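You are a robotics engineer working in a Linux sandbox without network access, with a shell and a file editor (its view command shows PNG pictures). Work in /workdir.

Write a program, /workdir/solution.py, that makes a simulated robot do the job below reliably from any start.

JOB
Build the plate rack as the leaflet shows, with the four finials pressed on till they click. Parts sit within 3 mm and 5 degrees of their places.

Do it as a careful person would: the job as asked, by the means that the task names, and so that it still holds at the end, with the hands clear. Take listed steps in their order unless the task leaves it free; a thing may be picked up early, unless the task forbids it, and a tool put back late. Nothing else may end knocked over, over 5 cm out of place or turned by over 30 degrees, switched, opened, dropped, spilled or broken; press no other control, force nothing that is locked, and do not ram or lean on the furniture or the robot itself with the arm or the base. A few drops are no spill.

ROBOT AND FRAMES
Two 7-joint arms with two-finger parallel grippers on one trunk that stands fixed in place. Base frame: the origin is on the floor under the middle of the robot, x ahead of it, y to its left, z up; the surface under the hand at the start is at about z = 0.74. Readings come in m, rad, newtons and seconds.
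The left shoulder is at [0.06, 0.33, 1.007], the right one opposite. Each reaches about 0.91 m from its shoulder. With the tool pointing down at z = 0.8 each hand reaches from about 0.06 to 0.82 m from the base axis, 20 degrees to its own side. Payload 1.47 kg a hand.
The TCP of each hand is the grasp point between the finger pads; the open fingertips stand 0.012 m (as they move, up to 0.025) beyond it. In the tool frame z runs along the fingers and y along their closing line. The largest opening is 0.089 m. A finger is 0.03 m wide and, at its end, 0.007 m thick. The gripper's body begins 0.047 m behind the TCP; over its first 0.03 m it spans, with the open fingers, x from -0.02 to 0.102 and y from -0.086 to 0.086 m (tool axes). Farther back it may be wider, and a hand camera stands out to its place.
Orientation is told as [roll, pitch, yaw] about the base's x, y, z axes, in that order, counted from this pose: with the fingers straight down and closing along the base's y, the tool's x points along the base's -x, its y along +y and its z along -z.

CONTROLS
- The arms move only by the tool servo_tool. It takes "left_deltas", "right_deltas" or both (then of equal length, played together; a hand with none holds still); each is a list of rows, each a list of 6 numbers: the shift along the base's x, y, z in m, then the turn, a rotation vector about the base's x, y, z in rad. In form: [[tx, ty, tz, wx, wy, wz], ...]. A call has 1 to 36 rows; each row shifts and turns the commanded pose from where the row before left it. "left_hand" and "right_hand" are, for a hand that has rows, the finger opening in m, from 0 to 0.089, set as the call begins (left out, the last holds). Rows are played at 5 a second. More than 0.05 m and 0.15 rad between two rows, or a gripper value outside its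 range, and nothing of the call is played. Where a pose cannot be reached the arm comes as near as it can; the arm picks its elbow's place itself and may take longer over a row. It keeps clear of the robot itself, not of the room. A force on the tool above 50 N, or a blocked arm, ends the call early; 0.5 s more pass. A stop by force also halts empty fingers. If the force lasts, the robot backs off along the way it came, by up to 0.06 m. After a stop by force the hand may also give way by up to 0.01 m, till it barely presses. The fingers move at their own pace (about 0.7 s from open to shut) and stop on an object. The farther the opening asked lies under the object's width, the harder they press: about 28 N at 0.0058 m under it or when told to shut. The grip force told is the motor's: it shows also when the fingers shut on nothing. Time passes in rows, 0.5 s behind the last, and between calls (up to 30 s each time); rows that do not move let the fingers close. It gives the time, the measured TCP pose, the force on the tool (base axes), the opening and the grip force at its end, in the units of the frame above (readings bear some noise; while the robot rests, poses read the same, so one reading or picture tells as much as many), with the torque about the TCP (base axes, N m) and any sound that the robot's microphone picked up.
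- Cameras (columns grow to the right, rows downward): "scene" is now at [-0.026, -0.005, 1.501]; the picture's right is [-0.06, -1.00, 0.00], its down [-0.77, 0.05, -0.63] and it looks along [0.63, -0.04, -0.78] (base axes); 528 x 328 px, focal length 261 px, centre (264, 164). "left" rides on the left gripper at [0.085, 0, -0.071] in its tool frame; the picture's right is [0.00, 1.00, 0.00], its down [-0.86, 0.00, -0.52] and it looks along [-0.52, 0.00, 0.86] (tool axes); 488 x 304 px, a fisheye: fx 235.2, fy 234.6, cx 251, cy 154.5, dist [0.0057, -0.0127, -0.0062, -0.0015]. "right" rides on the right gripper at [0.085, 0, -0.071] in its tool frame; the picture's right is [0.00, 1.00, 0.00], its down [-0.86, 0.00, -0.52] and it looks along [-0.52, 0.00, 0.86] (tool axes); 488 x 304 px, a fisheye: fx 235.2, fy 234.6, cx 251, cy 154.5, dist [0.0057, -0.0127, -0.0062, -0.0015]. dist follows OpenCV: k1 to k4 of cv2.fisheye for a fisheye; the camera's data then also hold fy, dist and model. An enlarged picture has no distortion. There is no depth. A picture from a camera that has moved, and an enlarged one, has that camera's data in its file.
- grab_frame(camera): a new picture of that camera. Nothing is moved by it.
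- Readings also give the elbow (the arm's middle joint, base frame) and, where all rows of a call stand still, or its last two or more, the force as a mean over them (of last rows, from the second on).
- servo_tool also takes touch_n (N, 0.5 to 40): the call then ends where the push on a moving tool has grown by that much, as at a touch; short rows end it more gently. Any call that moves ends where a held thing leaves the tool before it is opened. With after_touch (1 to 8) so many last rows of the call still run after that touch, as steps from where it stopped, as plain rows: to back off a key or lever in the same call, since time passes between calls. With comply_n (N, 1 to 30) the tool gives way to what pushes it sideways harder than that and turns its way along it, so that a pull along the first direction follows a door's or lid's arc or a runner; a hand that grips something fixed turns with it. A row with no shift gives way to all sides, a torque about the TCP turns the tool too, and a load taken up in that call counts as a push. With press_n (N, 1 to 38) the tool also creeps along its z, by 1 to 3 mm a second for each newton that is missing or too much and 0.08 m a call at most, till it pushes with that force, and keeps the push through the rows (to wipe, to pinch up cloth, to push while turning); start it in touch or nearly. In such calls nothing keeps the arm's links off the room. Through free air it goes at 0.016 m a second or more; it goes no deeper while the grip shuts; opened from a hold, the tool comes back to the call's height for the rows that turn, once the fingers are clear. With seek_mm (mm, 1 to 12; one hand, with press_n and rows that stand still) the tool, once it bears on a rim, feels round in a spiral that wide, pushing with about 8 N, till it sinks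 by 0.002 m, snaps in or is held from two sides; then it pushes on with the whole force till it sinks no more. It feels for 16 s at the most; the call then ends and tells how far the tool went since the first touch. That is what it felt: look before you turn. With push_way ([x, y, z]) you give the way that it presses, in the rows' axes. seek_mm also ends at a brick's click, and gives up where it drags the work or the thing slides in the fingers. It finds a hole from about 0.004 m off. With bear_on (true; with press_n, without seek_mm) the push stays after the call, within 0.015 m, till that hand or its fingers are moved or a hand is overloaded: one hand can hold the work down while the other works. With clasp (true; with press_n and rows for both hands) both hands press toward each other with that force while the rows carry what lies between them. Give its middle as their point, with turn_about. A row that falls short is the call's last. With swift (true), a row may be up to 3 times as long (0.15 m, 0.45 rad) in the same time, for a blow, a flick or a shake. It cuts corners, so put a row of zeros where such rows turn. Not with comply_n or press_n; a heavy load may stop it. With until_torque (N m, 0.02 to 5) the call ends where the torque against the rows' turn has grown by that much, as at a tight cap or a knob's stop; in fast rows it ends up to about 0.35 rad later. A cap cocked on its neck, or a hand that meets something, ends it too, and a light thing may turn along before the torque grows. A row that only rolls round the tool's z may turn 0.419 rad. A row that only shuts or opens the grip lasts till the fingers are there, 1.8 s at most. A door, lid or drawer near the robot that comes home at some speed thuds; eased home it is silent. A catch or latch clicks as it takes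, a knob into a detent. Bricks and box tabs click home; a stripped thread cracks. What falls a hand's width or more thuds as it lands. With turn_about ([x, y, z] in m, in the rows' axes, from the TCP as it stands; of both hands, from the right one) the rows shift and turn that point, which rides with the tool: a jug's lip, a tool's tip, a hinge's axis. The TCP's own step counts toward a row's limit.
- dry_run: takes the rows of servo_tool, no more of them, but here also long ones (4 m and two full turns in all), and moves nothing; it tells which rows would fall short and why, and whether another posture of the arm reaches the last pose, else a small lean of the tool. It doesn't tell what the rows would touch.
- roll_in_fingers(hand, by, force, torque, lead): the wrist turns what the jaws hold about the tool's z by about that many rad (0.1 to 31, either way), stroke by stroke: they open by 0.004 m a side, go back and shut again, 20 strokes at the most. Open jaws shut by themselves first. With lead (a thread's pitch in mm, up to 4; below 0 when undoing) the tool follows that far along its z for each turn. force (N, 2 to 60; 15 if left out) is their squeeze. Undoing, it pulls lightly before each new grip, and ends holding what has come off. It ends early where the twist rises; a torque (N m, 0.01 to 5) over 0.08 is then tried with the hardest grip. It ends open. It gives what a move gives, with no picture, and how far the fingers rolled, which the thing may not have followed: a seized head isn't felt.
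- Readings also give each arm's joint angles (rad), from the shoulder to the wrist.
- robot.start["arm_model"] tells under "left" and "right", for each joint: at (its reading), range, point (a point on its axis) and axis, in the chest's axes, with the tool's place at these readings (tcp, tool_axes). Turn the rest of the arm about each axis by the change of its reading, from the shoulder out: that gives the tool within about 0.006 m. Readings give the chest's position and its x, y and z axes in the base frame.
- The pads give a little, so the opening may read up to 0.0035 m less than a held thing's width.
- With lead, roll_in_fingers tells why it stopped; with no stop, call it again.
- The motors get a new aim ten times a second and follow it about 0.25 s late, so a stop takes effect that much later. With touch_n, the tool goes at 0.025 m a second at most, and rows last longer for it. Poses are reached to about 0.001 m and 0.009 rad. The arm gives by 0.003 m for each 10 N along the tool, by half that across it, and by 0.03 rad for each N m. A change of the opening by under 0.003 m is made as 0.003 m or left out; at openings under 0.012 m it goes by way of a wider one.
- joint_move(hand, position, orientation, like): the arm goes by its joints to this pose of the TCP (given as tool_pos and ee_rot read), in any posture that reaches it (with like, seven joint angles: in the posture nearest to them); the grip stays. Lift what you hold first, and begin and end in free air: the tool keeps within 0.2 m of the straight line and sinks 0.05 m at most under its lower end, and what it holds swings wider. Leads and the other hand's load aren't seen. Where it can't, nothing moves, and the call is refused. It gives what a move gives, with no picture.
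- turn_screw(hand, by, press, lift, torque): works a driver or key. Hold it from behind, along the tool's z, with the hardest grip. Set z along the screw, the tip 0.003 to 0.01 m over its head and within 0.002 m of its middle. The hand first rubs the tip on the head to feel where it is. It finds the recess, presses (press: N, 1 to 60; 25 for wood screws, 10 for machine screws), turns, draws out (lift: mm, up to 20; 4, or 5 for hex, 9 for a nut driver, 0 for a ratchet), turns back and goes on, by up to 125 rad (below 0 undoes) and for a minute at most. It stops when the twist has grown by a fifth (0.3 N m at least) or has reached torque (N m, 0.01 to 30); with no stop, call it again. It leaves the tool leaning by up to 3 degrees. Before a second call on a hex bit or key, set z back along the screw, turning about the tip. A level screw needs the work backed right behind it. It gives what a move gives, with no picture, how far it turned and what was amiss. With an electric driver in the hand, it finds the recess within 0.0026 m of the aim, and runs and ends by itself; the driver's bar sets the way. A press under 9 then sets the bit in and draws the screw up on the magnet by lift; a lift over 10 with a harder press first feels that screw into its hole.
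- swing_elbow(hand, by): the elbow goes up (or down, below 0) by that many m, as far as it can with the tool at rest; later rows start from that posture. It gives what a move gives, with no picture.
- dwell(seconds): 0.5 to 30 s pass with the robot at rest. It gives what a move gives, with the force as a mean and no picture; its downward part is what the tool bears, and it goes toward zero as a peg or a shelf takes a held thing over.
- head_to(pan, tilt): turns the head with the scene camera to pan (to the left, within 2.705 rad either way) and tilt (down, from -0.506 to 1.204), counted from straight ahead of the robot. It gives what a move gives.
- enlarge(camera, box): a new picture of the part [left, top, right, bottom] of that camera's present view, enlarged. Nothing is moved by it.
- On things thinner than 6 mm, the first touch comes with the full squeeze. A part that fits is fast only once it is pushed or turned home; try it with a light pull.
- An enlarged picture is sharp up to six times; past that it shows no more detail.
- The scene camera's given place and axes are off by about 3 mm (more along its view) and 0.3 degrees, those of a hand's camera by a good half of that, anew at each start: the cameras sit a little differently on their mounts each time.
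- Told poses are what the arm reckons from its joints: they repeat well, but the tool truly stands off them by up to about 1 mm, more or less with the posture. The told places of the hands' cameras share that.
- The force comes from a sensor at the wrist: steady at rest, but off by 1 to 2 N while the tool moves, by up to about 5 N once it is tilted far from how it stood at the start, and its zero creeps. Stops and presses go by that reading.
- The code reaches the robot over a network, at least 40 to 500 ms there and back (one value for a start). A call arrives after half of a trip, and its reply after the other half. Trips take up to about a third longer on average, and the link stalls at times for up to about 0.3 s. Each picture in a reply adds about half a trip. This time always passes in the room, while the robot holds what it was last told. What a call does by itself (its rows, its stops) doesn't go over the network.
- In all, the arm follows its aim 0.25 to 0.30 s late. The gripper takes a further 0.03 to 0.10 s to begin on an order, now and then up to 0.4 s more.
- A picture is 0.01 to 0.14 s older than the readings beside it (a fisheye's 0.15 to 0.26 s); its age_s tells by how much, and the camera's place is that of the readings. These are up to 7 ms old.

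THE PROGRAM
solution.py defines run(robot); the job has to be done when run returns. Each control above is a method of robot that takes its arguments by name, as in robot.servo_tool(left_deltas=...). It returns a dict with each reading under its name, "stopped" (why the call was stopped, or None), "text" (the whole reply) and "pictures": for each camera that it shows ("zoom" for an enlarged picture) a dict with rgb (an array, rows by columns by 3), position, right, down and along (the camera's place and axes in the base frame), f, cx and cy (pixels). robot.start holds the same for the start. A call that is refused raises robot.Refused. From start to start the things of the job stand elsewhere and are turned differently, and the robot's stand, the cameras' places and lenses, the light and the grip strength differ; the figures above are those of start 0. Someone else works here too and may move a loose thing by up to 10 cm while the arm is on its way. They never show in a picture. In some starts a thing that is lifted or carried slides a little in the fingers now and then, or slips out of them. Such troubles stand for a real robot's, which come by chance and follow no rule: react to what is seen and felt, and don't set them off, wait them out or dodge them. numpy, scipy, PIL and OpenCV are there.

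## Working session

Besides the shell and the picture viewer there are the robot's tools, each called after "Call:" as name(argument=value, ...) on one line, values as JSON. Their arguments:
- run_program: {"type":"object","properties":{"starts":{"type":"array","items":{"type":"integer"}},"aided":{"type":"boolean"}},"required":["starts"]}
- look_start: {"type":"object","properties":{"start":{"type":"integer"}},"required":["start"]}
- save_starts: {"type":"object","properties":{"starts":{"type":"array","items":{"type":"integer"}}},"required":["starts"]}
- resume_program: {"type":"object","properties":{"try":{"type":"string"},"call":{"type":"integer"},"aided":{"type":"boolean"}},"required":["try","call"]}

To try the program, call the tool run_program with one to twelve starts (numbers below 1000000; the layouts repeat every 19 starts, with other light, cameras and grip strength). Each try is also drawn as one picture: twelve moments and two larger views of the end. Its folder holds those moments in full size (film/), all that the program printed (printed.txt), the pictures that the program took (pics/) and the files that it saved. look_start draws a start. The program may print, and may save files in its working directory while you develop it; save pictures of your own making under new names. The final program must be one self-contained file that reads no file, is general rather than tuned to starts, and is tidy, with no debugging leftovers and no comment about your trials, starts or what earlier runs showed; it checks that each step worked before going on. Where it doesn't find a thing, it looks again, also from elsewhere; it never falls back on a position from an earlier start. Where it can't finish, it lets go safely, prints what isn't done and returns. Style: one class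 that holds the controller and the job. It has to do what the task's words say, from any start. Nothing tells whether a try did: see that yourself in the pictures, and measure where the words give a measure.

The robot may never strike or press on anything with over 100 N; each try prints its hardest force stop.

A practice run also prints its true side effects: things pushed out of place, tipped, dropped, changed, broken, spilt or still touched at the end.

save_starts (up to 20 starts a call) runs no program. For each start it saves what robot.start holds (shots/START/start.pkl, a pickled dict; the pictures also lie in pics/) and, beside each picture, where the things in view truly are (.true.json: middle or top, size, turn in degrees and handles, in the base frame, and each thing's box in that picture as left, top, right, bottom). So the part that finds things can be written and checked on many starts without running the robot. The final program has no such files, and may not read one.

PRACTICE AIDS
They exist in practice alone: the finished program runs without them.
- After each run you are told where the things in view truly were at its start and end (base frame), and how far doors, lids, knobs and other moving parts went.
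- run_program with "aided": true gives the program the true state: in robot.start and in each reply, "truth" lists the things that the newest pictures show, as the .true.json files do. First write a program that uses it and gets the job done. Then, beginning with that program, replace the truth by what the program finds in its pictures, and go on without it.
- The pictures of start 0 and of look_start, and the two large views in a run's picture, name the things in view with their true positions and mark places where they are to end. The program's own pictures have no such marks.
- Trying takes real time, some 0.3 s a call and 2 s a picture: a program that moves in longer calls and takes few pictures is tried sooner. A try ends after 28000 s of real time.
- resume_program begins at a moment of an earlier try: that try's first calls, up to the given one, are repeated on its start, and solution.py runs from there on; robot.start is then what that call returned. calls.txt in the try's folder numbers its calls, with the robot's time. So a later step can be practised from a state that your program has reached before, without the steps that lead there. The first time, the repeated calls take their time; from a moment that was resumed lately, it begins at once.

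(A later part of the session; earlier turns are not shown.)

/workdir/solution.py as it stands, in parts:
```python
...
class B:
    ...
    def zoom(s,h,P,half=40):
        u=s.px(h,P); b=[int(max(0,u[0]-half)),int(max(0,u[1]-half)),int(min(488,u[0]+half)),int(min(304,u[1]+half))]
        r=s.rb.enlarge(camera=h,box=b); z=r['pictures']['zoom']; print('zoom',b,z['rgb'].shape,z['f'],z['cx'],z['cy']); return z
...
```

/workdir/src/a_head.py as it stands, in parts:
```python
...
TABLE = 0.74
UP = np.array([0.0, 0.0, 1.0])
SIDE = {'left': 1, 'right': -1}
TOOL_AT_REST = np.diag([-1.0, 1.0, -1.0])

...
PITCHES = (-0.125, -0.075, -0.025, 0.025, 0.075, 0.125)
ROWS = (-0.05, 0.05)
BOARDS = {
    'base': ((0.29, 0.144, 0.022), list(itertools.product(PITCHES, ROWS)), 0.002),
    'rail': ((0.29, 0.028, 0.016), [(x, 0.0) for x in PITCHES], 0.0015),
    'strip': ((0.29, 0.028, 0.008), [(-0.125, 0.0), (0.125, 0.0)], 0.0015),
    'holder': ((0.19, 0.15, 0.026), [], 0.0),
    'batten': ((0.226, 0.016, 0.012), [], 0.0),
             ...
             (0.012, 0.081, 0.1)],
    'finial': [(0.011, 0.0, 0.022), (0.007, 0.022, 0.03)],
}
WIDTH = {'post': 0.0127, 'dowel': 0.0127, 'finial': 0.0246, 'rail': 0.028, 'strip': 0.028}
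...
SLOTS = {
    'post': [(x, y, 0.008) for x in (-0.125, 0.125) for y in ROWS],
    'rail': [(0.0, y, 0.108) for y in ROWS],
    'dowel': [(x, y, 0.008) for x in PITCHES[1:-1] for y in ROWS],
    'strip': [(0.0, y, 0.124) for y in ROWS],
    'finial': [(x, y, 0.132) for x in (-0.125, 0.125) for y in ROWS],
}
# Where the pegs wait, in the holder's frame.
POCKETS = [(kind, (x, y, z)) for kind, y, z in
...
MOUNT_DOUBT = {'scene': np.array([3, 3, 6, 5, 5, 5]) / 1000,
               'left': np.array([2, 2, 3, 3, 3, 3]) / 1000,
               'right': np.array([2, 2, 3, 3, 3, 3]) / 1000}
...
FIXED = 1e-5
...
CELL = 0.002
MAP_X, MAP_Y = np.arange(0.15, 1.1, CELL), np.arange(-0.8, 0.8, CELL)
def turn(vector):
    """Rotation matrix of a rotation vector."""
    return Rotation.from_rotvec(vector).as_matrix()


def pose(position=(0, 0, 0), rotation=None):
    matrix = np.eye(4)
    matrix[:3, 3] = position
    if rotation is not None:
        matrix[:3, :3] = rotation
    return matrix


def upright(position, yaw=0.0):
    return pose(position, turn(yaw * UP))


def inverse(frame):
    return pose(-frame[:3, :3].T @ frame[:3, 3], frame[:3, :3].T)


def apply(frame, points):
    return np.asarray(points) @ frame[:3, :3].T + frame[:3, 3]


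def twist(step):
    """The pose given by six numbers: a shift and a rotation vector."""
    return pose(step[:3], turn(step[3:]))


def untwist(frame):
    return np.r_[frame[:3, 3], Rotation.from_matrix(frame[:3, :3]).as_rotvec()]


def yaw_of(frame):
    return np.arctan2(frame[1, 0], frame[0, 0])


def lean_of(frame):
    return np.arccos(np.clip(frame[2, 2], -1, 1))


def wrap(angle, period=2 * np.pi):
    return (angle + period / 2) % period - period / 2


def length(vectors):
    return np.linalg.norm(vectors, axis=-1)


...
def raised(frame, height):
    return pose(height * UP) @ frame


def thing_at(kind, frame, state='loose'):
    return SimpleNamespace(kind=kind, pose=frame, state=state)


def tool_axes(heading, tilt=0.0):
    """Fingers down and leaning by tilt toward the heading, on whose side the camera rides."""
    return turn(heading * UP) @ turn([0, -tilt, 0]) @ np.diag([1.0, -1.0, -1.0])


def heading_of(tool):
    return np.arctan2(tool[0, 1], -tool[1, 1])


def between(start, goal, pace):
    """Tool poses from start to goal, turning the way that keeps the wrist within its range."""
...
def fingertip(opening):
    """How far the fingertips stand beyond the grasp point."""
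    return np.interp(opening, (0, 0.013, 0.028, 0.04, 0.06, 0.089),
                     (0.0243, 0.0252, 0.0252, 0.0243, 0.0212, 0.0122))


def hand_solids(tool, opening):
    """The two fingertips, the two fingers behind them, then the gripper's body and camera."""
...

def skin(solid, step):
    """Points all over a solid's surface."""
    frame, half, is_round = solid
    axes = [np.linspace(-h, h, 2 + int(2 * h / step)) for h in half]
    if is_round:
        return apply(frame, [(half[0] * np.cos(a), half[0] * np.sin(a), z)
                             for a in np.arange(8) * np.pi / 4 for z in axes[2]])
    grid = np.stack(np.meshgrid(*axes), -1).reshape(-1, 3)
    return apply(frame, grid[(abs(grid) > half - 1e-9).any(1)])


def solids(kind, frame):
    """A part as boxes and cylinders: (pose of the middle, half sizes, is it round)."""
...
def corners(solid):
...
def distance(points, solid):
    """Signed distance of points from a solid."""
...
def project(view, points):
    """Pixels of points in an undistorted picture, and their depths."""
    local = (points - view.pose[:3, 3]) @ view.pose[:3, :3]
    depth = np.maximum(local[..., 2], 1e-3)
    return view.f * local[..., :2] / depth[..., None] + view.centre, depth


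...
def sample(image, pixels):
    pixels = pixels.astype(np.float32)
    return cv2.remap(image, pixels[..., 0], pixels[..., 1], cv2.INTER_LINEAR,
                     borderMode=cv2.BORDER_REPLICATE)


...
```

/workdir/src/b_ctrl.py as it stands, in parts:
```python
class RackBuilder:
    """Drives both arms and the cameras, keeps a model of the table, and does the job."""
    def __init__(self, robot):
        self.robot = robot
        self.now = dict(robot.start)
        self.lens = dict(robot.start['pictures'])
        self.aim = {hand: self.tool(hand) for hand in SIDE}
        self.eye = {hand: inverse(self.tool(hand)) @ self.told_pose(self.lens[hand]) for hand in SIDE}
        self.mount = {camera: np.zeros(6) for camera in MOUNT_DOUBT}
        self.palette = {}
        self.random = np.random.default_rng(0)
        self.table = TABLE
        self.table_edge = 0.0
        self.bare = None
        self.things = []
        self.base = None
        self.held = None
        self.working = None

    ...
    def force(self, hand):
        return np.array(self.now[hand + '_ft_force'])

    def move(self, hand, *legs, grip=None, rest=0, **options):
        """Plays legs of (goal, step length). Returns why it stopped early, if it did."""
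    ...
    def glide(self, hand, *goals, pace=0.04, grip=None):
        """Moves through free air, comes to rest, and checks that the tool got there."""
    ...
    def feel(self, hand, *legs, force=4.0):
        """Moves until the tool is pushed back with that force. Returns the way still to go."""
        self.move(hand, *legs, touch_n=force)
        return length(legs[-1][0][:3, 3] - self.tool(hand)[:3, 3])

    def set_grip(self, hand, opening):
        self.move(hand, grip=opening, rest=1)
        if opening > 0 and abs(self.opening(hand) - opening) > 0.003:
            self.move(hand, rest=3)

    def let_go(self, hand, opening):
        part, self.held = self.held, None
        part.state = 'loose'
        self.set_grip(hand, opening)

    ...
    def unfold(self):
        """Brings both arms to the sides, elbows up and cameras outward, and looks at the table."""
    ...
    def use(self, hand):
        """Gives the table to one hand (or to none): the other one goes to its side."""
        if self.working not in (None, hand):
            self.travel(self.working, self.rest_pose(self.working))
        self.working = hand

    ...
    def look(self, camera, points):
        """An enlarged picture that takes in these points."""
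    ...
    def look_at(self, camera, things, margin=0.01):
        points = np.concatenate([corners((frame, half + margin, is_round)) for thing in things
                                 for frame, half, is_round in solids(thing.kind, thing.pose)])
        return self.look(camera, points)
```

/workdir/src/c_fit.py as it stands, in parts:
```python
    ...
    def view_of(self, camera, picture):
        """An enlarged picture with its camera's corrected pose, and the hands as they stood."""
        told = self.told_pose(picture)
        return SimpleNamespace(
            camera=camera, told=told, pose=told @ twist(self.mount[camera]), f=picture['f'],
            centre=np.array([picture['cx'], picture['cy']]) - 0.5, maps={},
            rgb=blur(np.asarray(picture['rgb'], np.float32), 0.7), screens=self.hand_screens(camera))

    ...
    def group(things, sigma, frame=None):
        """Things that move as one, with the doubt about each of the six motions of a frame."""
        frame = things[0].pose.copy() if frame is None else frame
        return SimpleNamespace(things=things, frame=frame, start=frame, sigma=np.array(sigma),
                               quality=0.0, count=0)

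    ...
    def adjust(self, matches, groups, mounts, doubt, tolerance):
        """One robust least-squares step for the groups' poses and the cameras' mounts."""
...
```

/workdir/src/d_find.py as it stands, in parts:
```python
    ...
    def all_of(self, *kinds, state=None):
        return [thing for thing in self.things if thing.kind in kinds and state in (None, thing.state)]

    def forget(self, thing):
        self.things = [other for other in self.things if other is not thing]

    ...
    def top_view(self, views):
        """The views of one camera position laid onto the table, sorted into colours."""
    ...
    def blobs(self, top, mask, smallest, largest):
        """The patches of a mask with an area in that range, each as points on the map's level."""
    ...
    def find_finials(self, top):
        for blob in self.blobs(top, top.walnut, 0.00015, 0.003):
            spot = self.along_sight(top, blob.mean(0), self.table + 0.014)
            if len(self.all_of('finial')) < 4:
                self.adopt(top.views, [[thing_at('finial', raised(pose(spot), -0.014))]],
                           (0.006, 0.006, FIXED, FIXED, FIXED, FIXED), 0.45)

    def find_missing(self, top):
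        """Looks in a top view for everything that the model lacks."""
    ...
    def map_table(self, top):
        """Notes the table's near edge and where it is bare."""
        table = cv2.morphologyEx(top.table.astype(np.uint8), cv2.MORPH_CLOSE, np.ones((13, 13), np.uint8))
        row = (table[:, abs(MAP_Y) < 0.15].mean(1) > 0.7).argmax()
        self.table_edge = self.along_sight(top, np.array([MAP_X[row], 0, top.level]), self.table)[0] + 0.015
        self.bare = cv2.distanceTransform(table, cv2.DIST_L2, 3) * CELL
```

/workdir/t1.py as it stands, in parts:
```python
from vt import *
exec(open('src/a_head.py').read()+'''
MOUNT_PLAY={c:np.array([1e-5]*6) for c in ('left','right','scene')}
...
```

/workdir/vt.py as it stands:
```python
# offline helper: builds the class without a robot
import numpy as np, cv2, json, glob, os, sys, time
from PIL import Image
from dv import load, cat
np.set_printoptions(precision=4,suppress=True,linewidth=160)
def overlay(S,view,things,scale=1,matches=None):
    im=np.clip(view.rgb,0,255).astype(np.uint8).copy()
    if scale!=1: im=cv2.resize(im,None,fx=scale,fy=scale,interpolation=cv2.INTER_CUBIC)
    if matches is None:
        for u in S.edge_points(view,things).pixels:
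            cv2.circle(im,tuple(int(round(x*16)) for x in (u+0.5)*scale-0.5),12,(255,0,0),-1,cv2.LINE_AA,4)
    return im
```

View /workdir/o9.png

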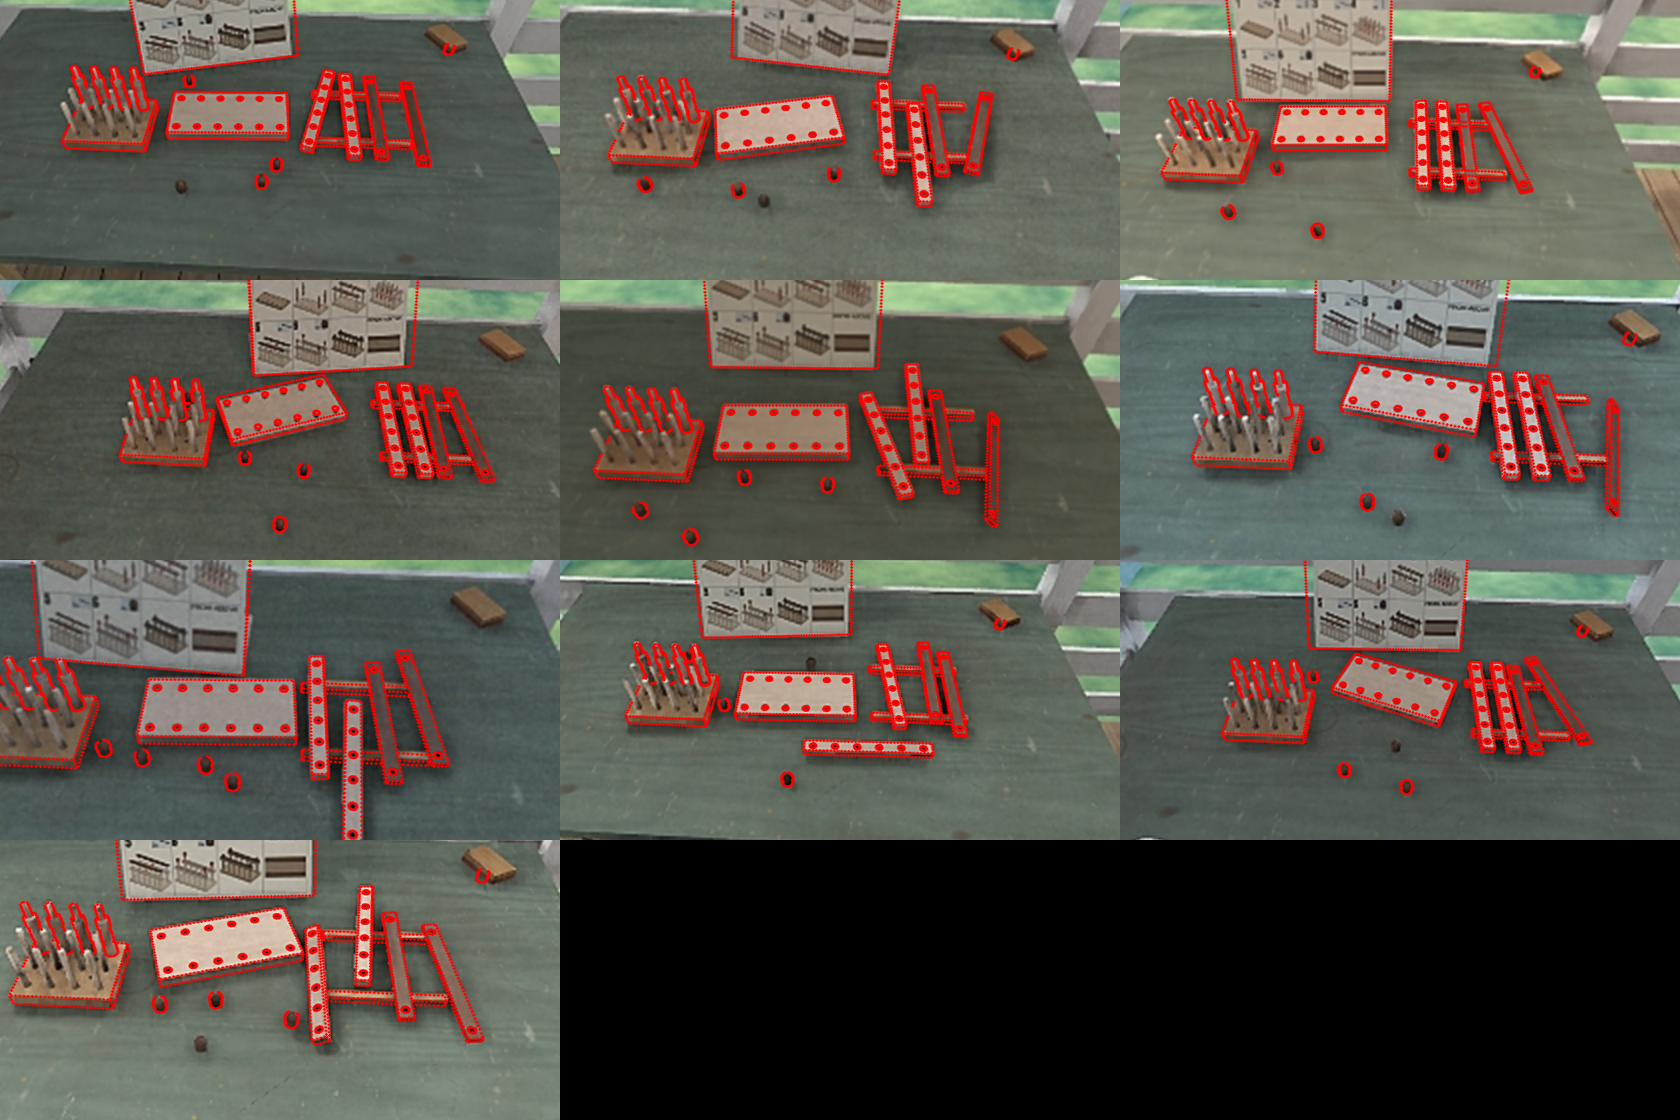

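```bash
cd /workdir && python3 - <<'EOF'
s=open('src/a_head.py').read()
s=s.replace("(0.007, 0.022, 0.03)]","(0.0075, 0.022, 0.027)]")
s=s.replace("TOOL_AT_REST =","SHOULDER = {hand: np.array([0.06, 0.33 * side, 1.007]) for hand, side in SIDE.items()}\nTOOL_AT_REST =",1)
s=s.replace("# Where the pegs wait","""# How far above its place a part first meets the rack.
ENTRY = {'post': 0.014, 'rail': 0.032, 'dowel': 0.116, 'strip': 0.016, 'finial': 0.008}
# Where the pegs wait""")
s=s.replace('''def skin(solid, step):''','''def stretch(hand, tool):
    """How far the wrist is from the shoulder; the arm is straight at 0.649."""
    axis = tool[:3, 2]
    arm = tool[:3, 3] - 0.247 * axis - SHOULDER[hand]
    return np.hypot(arm @ axis, length(arm - (arm @ axis) * axis) - 0.076)


def bearing(hand, frame):
    away = frame[:3, 3] - SHOULDER[hand]
    return np.arctan2(away[1], away[0])


def reachable(hand, tool):
    return (0.2 < stretch(hand, tool) < 0.636 and abs(heading_of(tool) - bearing(hand, tool)) < 2.0
            and abs(heading_of(tool)) < 2.6 and tool[2, 2] < -0.1)


def grips(kind):
    """Ways to hold a part: the tool's pose in the part's frame, and how unhandy that is."""
    def hold(tilt, point, across=0.0):
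        axes = tool_axes(0, tilt)
        return pose(point - axes @ (across, 0, fingertip(WIDTH[kind])), axes)

    if kind in BOARDS:
        levels = {'rail': ((0.003, 0),), 'strip': ((-0.002, 0), (0.001, 0.15))}[kind]
        return [(hold(tilt, (along, 0, level + 0.012 * np.sin(tilt))),
                 cost + 1.5 * tilt + 3 * abs(along + 0.03) + 6 * max(abs(along) - 0.06, 0))
                for tilt in (0, 0.25, 0.45) for along in np.arange(-0.09, 0.081, 0.015)
                for level, cost in levels]
    if kind == 'finial':
        return [(hold(tilt, (0.007 * np.sin(tilt), 0, 0.0145 - 0.007 * np.cos(tilt)), -0.007 * tilt),
                 tilt) for tilt in (0, 0.2, 0.4, 0.6, 0.8)]
    level, across = {'post': (0.111, -0.005), 'dowel': (0.106, -0.007)}[kind]
    return [(hold(tilt, (0, 0, level), across), abs(tilt - 0.35)) for tilt in (0.35, 0.5, 0.65, 0.2)]


def skin(solid, step):''',1)
open('src/a_head.py','w').write(s)
s=open('src/d_find.py').read()
s=s.replace("for blob in self.blobs(top, top.walnut, 0.00015, 0.003):","for blob in self.blobs(top, top.walnut | top.orange, 0.00012, 0.002):")
s=s.replace("(0.006, 0.006, FIXED, FIXED, FIXED, FIXED), 0.45)","(0.006, 0.006, FIXED, FIXED, FIXED, FIXED), 0.55)")
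s+='''
    def survey(self):
        """Looks over the whole table with the head camera, both arms aside."""
        self.use(None)
        self.lens['scene'] = self.robot.grab_frame(camera='scene')['pictures']['scene']
        views = [self.view_of('scene', self.lens['scene'])]
        for near, far in ((0.3, 0.62), (0.56, 0.98)):
            for middle in (0.42, 0.0, -0.42):
                views.append(self.look('scene', [(x, middle + y, self.table)
                                                 for x in (near, far) for y in (-0.23, 0.23)]))
        top = self.top_view(views)
        top.views = views[1:]
        self.map_table(top)
        self.check_known(top.views)
        self.find_missing(top)

    def rack(self):
        return [self.base] + [thing for thing in self.things
                              if thing.state == 'built' and thing is not self.base]

    def rack_group(self, doubt=0.002):
        return self.group(self.rack(), (doubt, doubt, FIXED, FIXED, FIXED, 5 * doubt))

    def loose_group(self, part):
        """A loose part with the freedom that its way of lying leaves it."""
        if part.kind in BOARDS:
            return self.group([part], (0.004, 0.003, 0.003, 0.08, 0.02, 0.015))
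        if part.state == 'stored':
            return self.group([part], (0.0015, 0.0015, 0.0003, 0.008, 0.008, FIXED))
        return self.group([part], (0.004, 0.004, FIXED, FIXED, FIXED, FIXED))

    def refit(self, views, group, need=0.5):
        """Fits a group anew. Returns if it is there, or None if too little of it is in view."""
        poses = [thing.pose for thing in group.things]
        self.fit(views, [group])
        if group.count >= 20 and group.quality > need:
            return True
        for thing, frame in zip(group.things, poses):
            thing.pose = frame
        return False if group.count >= 20 else None

    def check_known(self, views):
        """Refits what the model holds, and forgets the loose things that are no longer there."""
        for holder in self.all_of('holder'):
            pegs = self.all_of('post', 'dowel', state='stored')
            self.refit(views, self.group([holder] + pegs, (0.004, 0.004, FIXED, FIXED, FIXED, 0.01)))
        if self.all_of('batten'):
            self.refit(views, self.group(self.all_of('batten'), (0.004, 0.004, FIXED, FIXED, FIXED, 0.01)))
        if self.base and not self.refit(views, self.rack_group(0.005)):
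            self.forget(self.base)
            self.base = None
        for part in self.all_of(*SLOTS, state='loose'):
            if self.refit(views, self.loose_group(part), 0.65) is False:
                self.forget(part)
'''
open('src/d_find.py','w').write(s)
EOF
cat > src/e_plan.py <<'EOF'

    # ------------------------------------------------------------------ planning

    def hand_skin(self, opening):
        """Points on the hand in the tool's frame, and the room that each should be given."""
        key = round(opening, 3)
        if key not in self.skins:
            patches = [skin(solid, step) for solid, step in zip(
                hand_solids(np.eye(4), key), (0.006, 0.006, 0.01, 0.01, 0.013, 0.013, 0.02))]
            room = [np.full(len(patch), 0.005 * (k > 3)) for k, patch in enumerate(patches)]
            self.skins[key] = np.concatenate(patches), np.concatenate(room)
        return self.skins[key]

    def gap(self, points, room=0.0, skip=()):
        """The least distance from these points to any known thing, up to 0.06."""
        least = 0.06
        low, high = points.min(0) - least, points.max(0) + least
        for thing in self.things:
            if not any(thing is other for other in skip):
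                for solid in solids(thing.kind, thing.pose):
                    extent = abs(solid[0][:3, :3]) @ solid[1]
                    if ((solid[0][:3, 3] + extent > low) & (solid[0][:3, 3] - extent < high)).all():
                        least = min(least, (distance(points, solid) - room).min())
        return least

    def clearance(self, tool, opening, skip=()):
        """The hand's distance from the things on the table; below zero if it meets the table."""
        points, room = self.hand_skin(opening)
        points = apply(tool, points)
        above = (points[:, 2] - room).min() - self.table + 0.001
        return above if above < 0 else self.gap(points, room, skip)

    @staticmethod
    def part_skin(kind, frame):
        return np.concatenate([skin(solid, 0.01) for solid in solids(kind, frame)])

    @staticmethod
    def drawn_in(hand, tool):
        """The pose, brought toward the shoulder until the arm reaches it."""
        tool = tool.copy()
        while stretch(hand, tool) > 0.638:
            away = tool[:3, 3] - SHOULDER[hand]
            tool[:3, 3] -= 0.005 * away / length(away)
        return tool

    def travel(self, hand, goal, grip=None):
        """Takes the hand to a pose, by the lowest way over everything in between."""
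        start, opening = self.aim[hand], self.opening(hand) if grip is None else grip
        load = self.held if self.held is not None and self.held.hand == hand else None
        carried = self.part_skin(load.kind, load.grip) if load else None

        def room(tool):
            least = self.clearance(tool, opening, [load])
            return min(least, self.gap(apply(tool, carried), skip=[load])) if load else least

        def is_clear(tool):
            need = [at_end + 0.5 * length(tool[:2, 3] - end[:2, 3])
                    + 0.05 * abs(heading_of(tool) - heading_of(end)) for end, at_end in ends]
            return room(tool) > min(0.02, *need) - 0.001

        ends = [(end, room(end)) for end in (start, goal)]
        for level in min(start[2, 3], goal[2, 3]) + np.arange(0, 0.36, 0.015):
            way = [start, *(self.drawn_in(hand, raised(end, level - end[2, 3]))
                            for end in (start, goal) if level > end[2, 3]), goal]
            if all(is_clear(tool) for a, b in zip(way, way[1:]) for tool in between(a, b, 0.015)):
                return self.glide(hand, *way[1:], grip=grip)
        raise RuntimeError(f'there is no free way for the {hand} hand')

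    @staticmethod
    def spins(hand, kind, frame):
        """The frames that describe the same placing of a part, each with a cost."""
        if kind in BOARDS:
            return [(frame, 0.0), (frame @ upright((0, 0, 0), np.pi), 0.0)]
        return [(frame @ upright((0, 0, 0), bearing(hand, frame) + off - yaw_of(frame)), 0.25 * abs(off))
                for off in (0, -0.4, 0.4, -0.8, 0.8, -1.2, 1.2, -1.6, 1.6)]

    def stance(self, hand, part, frame, grip, lift, gaps):
        """The best way to stand the hand on a part at that pose: (cost, tool, opening) or None."""
        best = None
        for spun, cost in self.spins(hand, part.kind, frame):
            tool = spun @ grip
            poses = tool, raised(tool, lift)
            cost += 8 * max(0.0, *(stretch(hand, p) - 0.605 for p in poses))
            cost += 0.3 * max(0.0, abs(heading_of(tool) - bearing(hand, tool)) - 1.3)
            if not all(reachable(hand, p) for p in poses):
                continue
            for gap in gaps:
                narrow = cost + 40 * (gaps[0] - gap)
                if best and narrow >= best[0]:
                    break
                opening = WIDTH[part.kind] + 2 * gap
                free = self.clearance(tool, opening, [part])
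                total = narrow + 120 * max(0.0, 0.005 - free)
                if free > 0.0005 and not (best and total >= best[0]):
                    best = (total, tool, opening)
        return best

    def plan(self, part, goal, entry, hands=SIDE):
        """Chooses a hand and a grip with which a part can be taken and brought to a goal."""
        best = None
        source = self.levelled(part)
        for (grip, cost), hand in itertools.product(sorted(grips(part.kind), key=lambda g: g[1]), hands):
            cost += 0.05 * (hand != self.working)
            if best and cost >= best.cost:
                continue
            take = self.stance(hand, part, source, grip, 0.05, (0.01, 0.006, 0.003))
            if take is None or (best and cost + take[0] >= best.cost):
                continue
            give = self.stance(hand, part, raised(goal, 0.005), grip, entry + 0.005, (0.004,))
            if give and not (best and cost + take[0] + give[0] >= best.cost):
                best = SimpleNamespace(cost=cost + take[0] + give[0], hand=hand, opening=take[2],
                                       take=inverse(source) @ take[1], heading=heading_of(give[1]))
        return best

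    @staticmethod
    def roll_of(bar):
        return np.arctan2(bar.pose[2, 1], bar.pose[2, 2])

    def levelled(self, part):
        """A part's pose for gripping: that of a bar without its roll, resting as low as it does."""
        if part.kind not in BOARDS:
            return part.pose
        (_, wide, thick), roll = BOARDS[part.kind][0], self.roll_of(part)
        under = (wide * abs(np.sin(roll)) + thick * abs(np.cos(roll))) / 2
        frame = part.pose @ pose(thick / 2 * UP, turn([-roll, 0, 0])) @ pose(-under * UP)
        return raised(frame, max(0.0, self.table - frame[2, 3]))

    def bare_around(self, frame):
        """How far from a place the table was seen to be bare."""
        row, column = np.round((frame[:2, 3] - (MAP_X[0], MAP_Y[0])) / CELL).astype(int)
        return self.bare[row, column]

    def free_spot(self, part):
        """A place on the table to set a part down, from where it can be taken to the rack."""
        yaws = (0.0, np.pi / 2) if part.kind in BOARDS else (0.0,)
        spots = [upright((x, y, self.table), yaw) for x in np.arange(self.table_edge + 0.06, 0.7, 0.03)
                 for y in np.arange(-0.57, 0.58, 0.03) for yaw in yaws]
        spots.sort(key=lambda spot: length(spot[:2, 3] - part.pose[:2, 3])
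                   + 0.1 * (part.kind in BOARDS) * abs(wrap(yaw_of(spot) - yaw_of(part.pose), np.pi)))
        for spot in spots:
            points = self.part_skin(part.kind, spot)
            if (self.bare_around(spot) > 0.03 and points[:, 0].min() > self.table_edge + 0.02
                    and self.gap(points, skip=[part]) > 0.045 and not self.in_the_way(part, spot, 0.03)
                    and self.usable(part, spot)):
                plan = self.plan(part, spot, 0.03)
                if plan:
                    return spot, plan
        raise RuntimeError(f'there is no free place for a {part.kind}')

    def sweep(self, site):
        """The base's poses on its way to a site."""
        shift = site[:3, 3] - self.base.pose[:3, 3]
        return [pose(share * shift) @ self.base.pose
                for share in np.linspace(0, 1, 2 + int(length(shift) / 0.02))]

    def in_the_way(self, thing, frame, margin, site=None):
        """Whether the base would come too near to a thing at that pose on its way to the site."""
        points = self.part_skin(thing.kind, frame)
        gaps = [distance(points, solids('base', step)[0]).min()
                for step in self.sweep(self.site if site is None else site)]
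        return min(gaps) < min(margin, gaps[0] - 0.002) or (thing.state == 'loose' and gaps[-1] < margin)

    def usable(self, part, frame):
        """Whether a part at that pose could be taken to each of its slots once the rack stands."""
        known, was = self.things, part.pose
        earlier = list(SLOTS)[:list(SLOTS).index(part.kind)]
        self.things = [thing for thing in known if thing.state != 'built' and thing.kind not in earlier]
        self.things += [thing_at(kind, self.site @ pose(slot)) for kind in earlier for slot in SLOTS[kind]]
        self.things.append(thing_at('base', self.site))
        part.pose = frame
        plans = [self.plan(part, self.site @ pose(slot), ENTRY[part.kind]) for slot in SLOTS[part.kind]]
        self.things, part.pose = known, was
        good = sum(plan is not None and plan.cost < 1.6 for plan in plans)
        return good >= 2

    def choose_site(self):
        """The nearest place for the base at which the hands reach the whole rack with ease."""
        def strain(site):
            ends = apply(site, SLOTS['post'])[:, :2]
            reach = {hand: length(ends - SHOULDER[hand][:2]) for hand in SIDE}
            middles = apply(site, [(-0.05, y, 0) for y in ROWS])[:, :2]
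            over = [reach['left'].max() - 0.765, np.minimum(*reach.values()).max() - 0.68,
                    length(middles - SHOULDER['right'][:2]).max() - 0.675]
            return length(site[:2, 3] - self.base.pose[:2, 3]) + 5 * np.maximum(over, 0).sum()

        steps = np.arange(-0.3, 0.301, 0.015)
        sites = sorted((pose((x, y, 0)) @ self.base.pose for x in steps for y in steps), key=strain)
        best = (np.inf, self.base.pose)
        for site in sites:
            cost = strain(site)
            if cost > best[0]:
                break
            if corners(solids('base', site)[0])[:, 0].min() < self.table_edge + 0.03:
                continue
            for thing in self.things:
                if thing.state in ('fixed', 'loose') and cost < best[0]:
                    price = {'finial': 0.04, 'rail': 0.15, 'strip': 0.15}.get(thing.kind, np.inf)
                    cost += price if self.in_the_way(thing, thing.pose, 0.018, site) else 0
                    if thing.kind in ('rail', 'strip'):
                        near = distance(self.part_skin(thing.kind, thing.pose), solids('base', site)[0])
                        cost += 2 * max(0.0, 0.065 - np.median(near))
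            best = min(best, (cost, site), key=lambda pair: pair[0])
        return best[1]
EOF
cat > src/f_job.py <<'EOF'

    # ------------------------------------------------------------------ getting ready

    def vantage(self, hand, point, off, tilts, away=0.28):
        """A tool pose from which the hand's camera looks at a point, or None."""
        for tilt in tilts:
            tool = pose((0, 0, 0), tool_axes(bearing(hand, pose(point)) + off, tilt))
            eye = tool @ self.eye[hand]
            tool[:3, 3] = point - away * eye[:3, 2] - eye[:3, 3]
            if reachable(hand, tool) and self.clearance(tool, 0.089) > 0.025:
                return tool
        return None

    def calibrate(self):
        """Measures how the three cameras sit, from views of the base out of several directions."""
        base = self.base
        views = [self.look_at('scene', [base])]
        found = self.group([base], (0.004, 0.004, FIXED, FIXED, FIXED, 0.02))
        matches = self.fit(views, [found])
        for hand in ('right', 'left'):
            for offs in ((-1.0, -0.7, -0.4), (0.0,), (1.0, 0.7, 0.4)):
                tools = (self.vantage(hand, apply(base.pose, 0.022 * UP), off, np.arange(0.1, 1.2, 0.1))
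                         for off in offs)
                tool = next((tool for tool in tools if tool is not None), None)
                if tool is None:
                    continue
                self.use(hand)
                self.travel(hand, tool, grip=0.089)
                view = self.look_at(hand, [base])
                found = self.group([base], (0.005, 0.005, 0.003, 0.005, 0.005, 0.01))
                seen = self.fit([view], [found])
                if found.quality < 0.6 or length(base.pose[:3, 3] - found.start[:3, 3]) > 0.015:
                    base.pose = found.start
                    raise RuntimeError('the base is not where it was seen')
                self.learn_colours(view)
                matches += seen
        base.pose = upright((*base.pose[:2, 3], TABLE), yaw_of(base.pose))
        found = self.group([base], (0.02, 0.02, 0.002, FIXED, FIXED, 0.05))
        mounts = dict(self.mount)
        for match in matches:
            match.group, match.trust = found, match.trust * (abs(match.miss) < 1.2) * 0.02
            match.view.pose = match.view.told @ twist(mounts[match.view.camera])
        for _ in range(4):
            self.adjust(matches, [found], mounts, MOUNT_DOUBT, np.inf)
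        self.mount = mounts
        self.things = [raised_thing for raised_thing in self.things if raised_thing is base]
        self.table = base.pose[2, 3]

    def learn_colours(self, view):
        """Notes how the table and the base's wood look to a hand's camera."""
        tints = self.tints(view.rgb)
        spots = [(x, y, 0.022) for x in PITCHES for y in (-0.02, 0, 0.02)]
        wood = np.median(sample(tints, project(view, apply(self.base.pose, [spots]))[0])[0], 0)
        lit = tints[tints[..., 2] > wood[2] - 1.0]
        table = np.median(lit[lit[:, 0] < np.percentile(lit[:, 0], 15) + 0.03], 0)
        self.palette.setdefault(view.camera, [table, wood[0] - table[0]])

    def make_room(self):
        """Slides the base to where both hands reach it, after clearing its way."""
        self.site = self.choose_site()
        for part in self.all_of('rail', 'strip', 'finial', state='loose'):
            if self.in_the_way(part, part.pose, 0.018) or (
                    part.kind == 'finial' and not self.usable(part, part.pose)):
                self.shift_aside(part)
        for _ in range(4):
            if length(self.site[:2, 3] - self.base.pose[:2, 3]) < 0.012:
                self.site = self.base.pose
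                return
            self.slide_base(self.site[:3, 3] - self.base.pose[:3, 3])
        raise RuntimeError('the base does not slide to its site')

    def slide_base(self, shift):
        """Presses the fingertips on the middle of the base and draws it along."""
        opening, middle = 0.05, apply(self.base.pose, 0.022 * UP)
        for tilt, hand in itertools.product(np.arange(0, 0.9, 0.15), sorted(
                SIDE, key=lambda hand: length(middle - SHOULDER[hand]))):
            axes = tool_axes(bearing(hand, self.base.pose), tilt)
            down = pose(middle - axes @ (-0.013 * (tilt > 0), 0, fingertip(opening)), axes)
            if all(reachable(hand, tool) and self.clearance(tool, opening, [self.base]) > 0.008
                   for tool in (down, raised(down, 0.06), pose(shift) @ down)):
                break
        else:
            raise RuntimeError('no hand reaches the base')
        self.use(hand)
        self.travel(hand, raised(down, 0.06), grip=opening)
        if not self.refit([self.look_at(hand, [self.base])], self.rack_group(0.004)):
            raise RuntimeError('the base is not where it was seen')
        free = self.force(hand)
        if abs(self.feel(hand, (raised(down, 0.008), 0.005), (raised(down, -0.006), 0.002)) - 0.006) > 0.004:
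            raise RuntimeError('the fingers did not meet the base')
        for _ in range(3):
            missing = 22 - (self.force(hand) - free)[2]
            if missing > 3:
                self.move(hand, (raised(self.aim[hand], -0.00028 * missing), 0.003))
        self.move(hand, (pose(shift) @ self.aim[hand], 0.007))
        self.move(hand, (raised(self.aim[hand], 0.012), 0.004))
        self.base.pose = pose(shift) @ self.base.pose
        self.glide(hand, raised(self.aim[hand], 0.06))
        views = [self.look_at(camera, [self.base], 0.03) for camera in (hand, 'scene')]
        if not self.refit(views, self.rack_group(0.012)):
            raise RuntimeError('the base did not follow the fingers')

    # ------------------------------------------------------------------ handling parts

    def pick(self, part, goal, entry, plan):
        """Checks a part from close by, takes it and lifts it. Returns the plan that was used."""
        for _ in range(3):
            hand, planned = plan.hand, self.levelled(part) @ plan.take
            self.use(hand)
            self.travel(hand, raised(planned, 0.05), grip=plan.opening)
            self.check_part(hand, part)
            take = self.levelled(part) @ plan.take
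            if (length(untwist(inverse(planned) @ take) * (1, 1, 1, .1, .1, .1)) < 0.006
                    and self.clearance(take, plan.opening, [part]) > 0):
                break
            plan = self.plan(part, goal, entry)
            if plan is None:
                raise RuntimeError(f'a {part.kind} cannot be taken where it lies')
        else:
            raise RuntimeError(f'a {part.kind} does not hold still')
        self.move(hand, (raised(take, 0.04), 0.01))
        if self.feel(hand, (raised(take, 0.006), 0.005), (take, 0.002), force=3.5) > 0.003:
            raise RuntimeError(f'the fingers met something on their way to a {part.kind}')
        if self.now['stopped']:
            self.move(hand, (raised(self.aim[hand], 0.0015), 0.002))
        self.set_grip(hand, 0.0)
        if abs(self.opening(hand) - WIDTH[part.kind]) > 0.005:
            self.set_grip(hand, plan.opening)
            raise RuntimeError(f'the fingers did not close on a {part.kind}')
        part.grip, part.hand, part.origin = self.centred(part, hand), hand, (part.pose, part.state)
        self.held, part.state = part, 'held'
        self.glide(hand, raised(self.aim[hand], 0.035), pace=0.012)
        return plan

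    def check_part(self, hand, part):
        """Measures a loose part from above, and the bars beside it."""
        views = [self.look_at(hand, [part], 0.03)]
        if part.kind in BOARDS:
            views.append(self.look_at('scene', [part], 0.03))
        if not self.refit(views, self.loose_group(part)):
            self.forget(part)
            raise RuntimeError(f'a {part.kind} is not where it was seen')

    def centred(self, part, hand):
        """A part's pose in the tool's frame once the jaws have closed on it."""
        grip = inverse(self.tool(hand)) @ part.pose
        axis = grip[:3, 0 if part.kind in BOARDS else 2]
        square = Rotation.align_vectors([axis * (1, 0, 1)], [axis])[0].as_matrix()
        pads = pose(fingertip(WIDTH[part.kind]) * UP)
        grip = pads @ pose(rotation=square) @ inverse(pads) @ grip
        return pose((0, -solids(part.kind, grip)[0][0][1, 3], 0)) @ grip

    def set_down(self, goal, heading, state='loose'):
        """Stands the held part on the table, or in the holder, and takes the hand off it."""
        part = self.held
        hand, down = part.hand, self.tool_for(goal @ inverse(self.levelled(part)) @ part.pose, heading)
        self.travel(hand, raised(down, 0.025))
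        self.feel(hand, (raised(down, 0.008), 0.005), (raised(down, -0.006), 0.002), force=3.0)
        self.let_go(hand, WIDTH[part.kind] + 0.016)
        part.pose, part.state = upright((*part.pose[:2, 3], goal[2, 3]), yaw_of(part.pose)), state
        self.glide(hand, raised(self.aim[hand], 0.05), pace=0.012)
        self.check_part(hand, part)

    def shift_aside(self, part):
        spot, plan = self.free_spot(part)
        self.set_down(spot, self.pick(part, spot, 0.03, plan).heading)

    def tool_for(self, goal, heading):
        """The tool pose that puts the held part at a goal, heading about that way."""
        tool = goal @ inverse(self.held.grip)
        swing = heading - heading_of(tool)
        if self.held.kind in BOARDS:
            swing = np.pi * round(swing / np.pi)
        middle = solids(self.held.kind, goal)[0][0][:3, 3]
        return upright(middle, swing) @ pose(-middle) @ tool

    def measure_hold(self):
        """Fits the held part and the rack in the same pictures."""
        part, hand = self.held, self.held.hand
        around = corners((solids(part.kind, part.pose)[0][0], np.array([0.06, 0.06, 0.07]), True))
        views = [self.look_at(hand, [part], 0.035), self.look_at('scene', self.rack() + [part], 0.0)]
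        pads = self.tool(hand) @ pose((fingertip(WIDTH[part.kind]) - 0.005) * UP)
        for slide, swing, doubt in ((0.0015, 0.025, 0.0015), (0.006, 0.15, 0.006)):
            poses = [(thing, thing.pose) for thing in self.things]
            groups = [self.rack_group(doubt),
                      self.group([part], (slide, 0.0004, slide, 0.004, swing, 0.004), pads)]
            self.fit(views, groups)
            if min(group.quality for group in groups) > 0.5:
                part.grip = inverse(self.tool(hand)) @ part.pose
                return
            for thing, frame in poses:
                thing.pose = frame
        raise RuntimeError(f'the {part.kind} in the hand and the rack cannot be made out')

    def align(self, slot, heading):
        """Holds the part just over its slot. Returns the tool pose that seats it."""
        part, hand = self.held, self.held.hand
        above = ENTRY[part.kind] + 0.009
        self.travel(hand, raised(self.tool_for(self.base.pose @ pose(slot), heading), above + 0.005))
        for _ in range(5):
            self.measure_hold()
            seated = self.tool_for(self.base.pose @ pose(slot), heading)
            off = untwist(inverse(self.tool(hand)) @ raised(seated, self.tool(hand)[2, 3] - seated[2, 3]))
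            if not reachable(hand, raised(seated, above)):
                raise RuntimeError(f'the {part.kind} sits too far askew in the hand')
            self.glide(hand, raised(seated, above), pace=0.01)
            if length(off[:3]) < 0.004 and length(off[3:]) < 0.03:
                foot = self.base.pose @ pose(slot)
                return pose(foot[:3, 3] - part.pose[:3, 3]) @ self.tool(hand)
        raise RuntimeError(f'the {part.kind} does not come to rest over its place')

    def insert(self, slot, heading):
        """Lowers the held part into its slot and lets it go there."""
        part, hand = self.held, self.held.hand
        release = WIDTH[part.kind] + 0.009
        for _ in range(4):
            seated = self.align(slot, heading)
            seated[:3, :3] = self.aim[hand][:3, :3]
            early = next(lift for lift in np.arange(0, 0.06, 0.0005)
                         if self.clearance(raised(seated, lift), WIDTH[part.kind], [part]) > 0.0012)
            goal, entry = raised(seated, early or -0.003), ENTRY[part.kind]
            legs = [(raised(seated, entry + 0.005), 0.004), (raised(seated, entry - 0.005), 0.002)]
            legs += [(raised(goal, 0.007), 0.005)] * int(entry - early > 0.016) + [(goal, 0.002)]
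            self.feel(hand, *legs, force=5.0)
            short = self.tool(hand)[2, 3] - seated[2, 3] - early
            if part.kind == 'finial' and short < entry - 0.002:
                self.press(hand, 0.0)
                break
            if short < 0.003:
                break
            self.glide(hand, raised(self.aim[hand], entry + 0.009 - short - early), pace=0.008)
        else:
            raise RuntimeError(f'the {part.kind} does not go into its place')
        self.let_go(hand, release)
        part.pose, part.state, part.slot = self.base.pose @ pose(slot), 'built', slot
        self.glide(hand, raised(self.aim[hand], 0.045), pace=0.012)

    def press(self, hand, free):
        for _ in range(10):
            self.move(hand, (raised(self.aim[hand], -0.002), 0.002))
            if 'click' in self.now['text'] or self.force(hand)[2] > 40:
                break
        self.move(hand, (raised(self.aim[hand], 0.00028 * (self.force(hand)[2] - 3)), 0.003))

    # ------------------------------------------------------------------ the job

    def open_slots(self, kind):
        filled = [part.slot for part in self.all_of(kind, state='built')]
        return [slot for slot in SLOTS[kind] if slot not in filled]

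    def add_part(self, kind):
        """Takes the handiest part of a kind to one of its open slots."""
        parts = [part for part in self.all_of(kind) if part.state != 'built']
        if not parts:
            raise RuntimeError(f'no {kind} is to be seen')
        slots = sorted(self.open_slots(kind), key=lambda slot: (-slot[1], slot[0]))
        if kind in ('post', 'dowel'):
            parts = sorted(parts, key=lambda part: part.pose[0, 3] + 0.2 * part.pose[1, 3])[:1]
        if kind != 'finial':
            slots = sorted(slots, key=lambda slot: slot[1])[:1]
        flat = [part for part in parts if kind not in BOARDS or abs(self.roll_of(part)) < 0.2]
        choices = [(self.plan(part, self.base.pose @ pose(slot), ENTRY[kind]), part, slot)
                   for part in flat for slot in slots]
        choices = [choice for choice in choices if choice[0]]
        if not choices:
            return self.shift_aside(parts[0])
        plan, part, slot = min(choices, key=lambda choice: choice[0].cost)
        plan = self.pick(part, self.base.pose @ pose(slot), ENTRY[kind], plan)
        self.insert(slot, plan.heading)

    def recover(self):
        """Frees the working hand after a failed step, and looks at the table anew."""
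        hand = self.working
        if hand is not None:
            self.aim[hand] = self.tool(hand)
            if self.held is not None:
                frame, state = self.held.origin
                self.set_down(frame, bearing(hand, frame), state)
            self.glide(hand, self.drawn_in(hand, raised(self.aim[hand], 0.05)), pace=0.012)
        self.survey()

    def persist(self, step, tries=4):
        """Does a step; if it fails, recovers and does it again."""
        for attempt in range(tries):
            try:
                if attempt:
                    self.recover()
                return step()
            except RuntimeError as trouble:
                print(f'Trouble: {trouble}.')
                if attempt == tries - 1:
                    raise

    def build(self):
        self.unfold()
        self.survey()
        self.persist(self.calibrate)
        self.survey()
        self.persist(self.make_room)
        for kind in SLOTS:
            while self.open_slots(kind):
                self.persist(lambda: self.add_part(kind))
        self.use(None)


def run(robot):
    RackBuilder(robot).build()
EOF
python3 - <<'EOF'
s=open('/workdir/src/b_ctrl.py').read()
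s=s.replace("        self.bare = None\n","        self.bare = None\n        self.skins = {}\n        self.site = None\n")
open('/workdir/src/b_ctrl.py','w').write(s)
EOF
cat > src/z_dev.py <<'EOF'


# ---- development tracing (not part of the final program)
import time as _time, traceback as _tb, os as _os, pickle as _pk
np.set_printoptions(precision=4, suppress=True, linewidth=200)
_log = open('trace.txt', 'w', buffering=1)
_depth = [0]
_npic = [0]
def _f(a):
    if isinstance(a, SimpleNamespace):
        if hasattr(a, 'kind'): return f"{a.kind}@{_f(a.pose)}"
        if hasattr(a, 'take'): return f"plan({a.hand} c={a.cost:.2f} o={a.opening:.3f} take={_f(a.take)} h={a.heading:.2f})"
        return 'ns'
    if isinstance(a, np.ndarray) and a.shape == (4, 4):
        p = ' '.join(f'{x:.4f}' for x in a[:3, 3])
        if a[2, 2] < -0.05: return f"[{p} h{np.degrees(heading_of(a)):.1f} t{np.degrees(np.arccos(-a[2,2])):.1f}]"
        return f"[{p} y{np.degrees(yaw_of(a)):.1f} l{np.degrees(lean_of(a)):.1f}]"
    if isinstance(a, (float, np.floating)): return f'{a:.4f}'
    if isinstance(a, (tuple, list)): return '(' + ','.join(map(_f, a)) + ')'
    return str(a) if isinstance(a, (str, int, np.ndarray, type(None))) else type(a).__name__
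def _say(s): _log.write('  ' * _depth[0] + s + '\n')
def _trace(name):
    old = getattr(RackBuilder, name)
    def new(self, *a, **k):
        _say(f"{name} {' '.join(map(_f, a))} t={self.now['time']:.0f}")
        _depth[0] += 1
        try: r = old(self, *a, **k)
        finally: _depth[0] -= 1
        if r is not None: _say(f'  ={_f(r)}')
        if name in ('survey', 'calibrate'):
            _say('  things ' + ' '.join(_f(t) for t in self.things if t.state == 'loose' or t.kind in ('base', 'holder')))
        if name == 'calibrate': _say(f"  table {self.table:.4f} mounts { {c: (m * 1000).round(1).tolist() for c, m in self.mount.items()} }")
        return r
    setattr(RackBuilder, name, new)
for _n in _TRACE:
    if hasattr(RackBuilder, _n): _trace(_n)
_call = RackBuilder.call
_ncall = [0]
def _call2(self, control, **k):
    r = _call(self, control, **k)
    h = 'left' if 'left_deltas' in k else 'right' if 'right_deltas' in k else None
    if h:
        extra = [l for l in r['text'].split('\n') if any(w in l for w in ('reach', 'click', 'thud', 'ound'))]
        _say(f"#{_ncall[0]} {h[0]} n{len(k[h + '_deltas'])} {'T%.1f' % k['touch_n'] if 'touch_n' in k else ''} {_f(self.tool(h))} F{self.force(h)} o{self.opening(h)} {r['stopped'] or ''} {' '.join(extra)[:200]}")
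    return r
RackBuilder.call = _call2
_fit = RackBuilder.fit
def _fit2(self, views, groups, *a, **k):
    ms = _fit(self, views, groups, *a, **k)
    tag = ''
    if len(views) <= 3:
        ims = []
        for v in views:
            im = np.clip(v.rgb, 0, 255).astype(np.uint8).copy()
            for m in ms:
                if m.view is v:
                    for u, ok in zip(project(v, apply(m.group.frame, m.local))[0], m.trust * (abs(m.miss) < 1.2)):
                        cv2.circle(im, (int(u[0] * 16), int(u[1] * 16)), 14, (0, 0, 255) if ok > 0.5 else (255, 0, 0), -1, cv2.LINE_AA, 4)
            ims.append(np.pad(im, ((0, 488 - im.shape[0]), (0, 0), (0, 0))))
        _npic[0] += 1; tag = f'ov{_npic[0]:03d}'
        cv2.imwrite(tag + '.jpg', np.hstack(ims)[..., ::-1], [cv2.IMWRITE_JPEG_QUALITY, 88])
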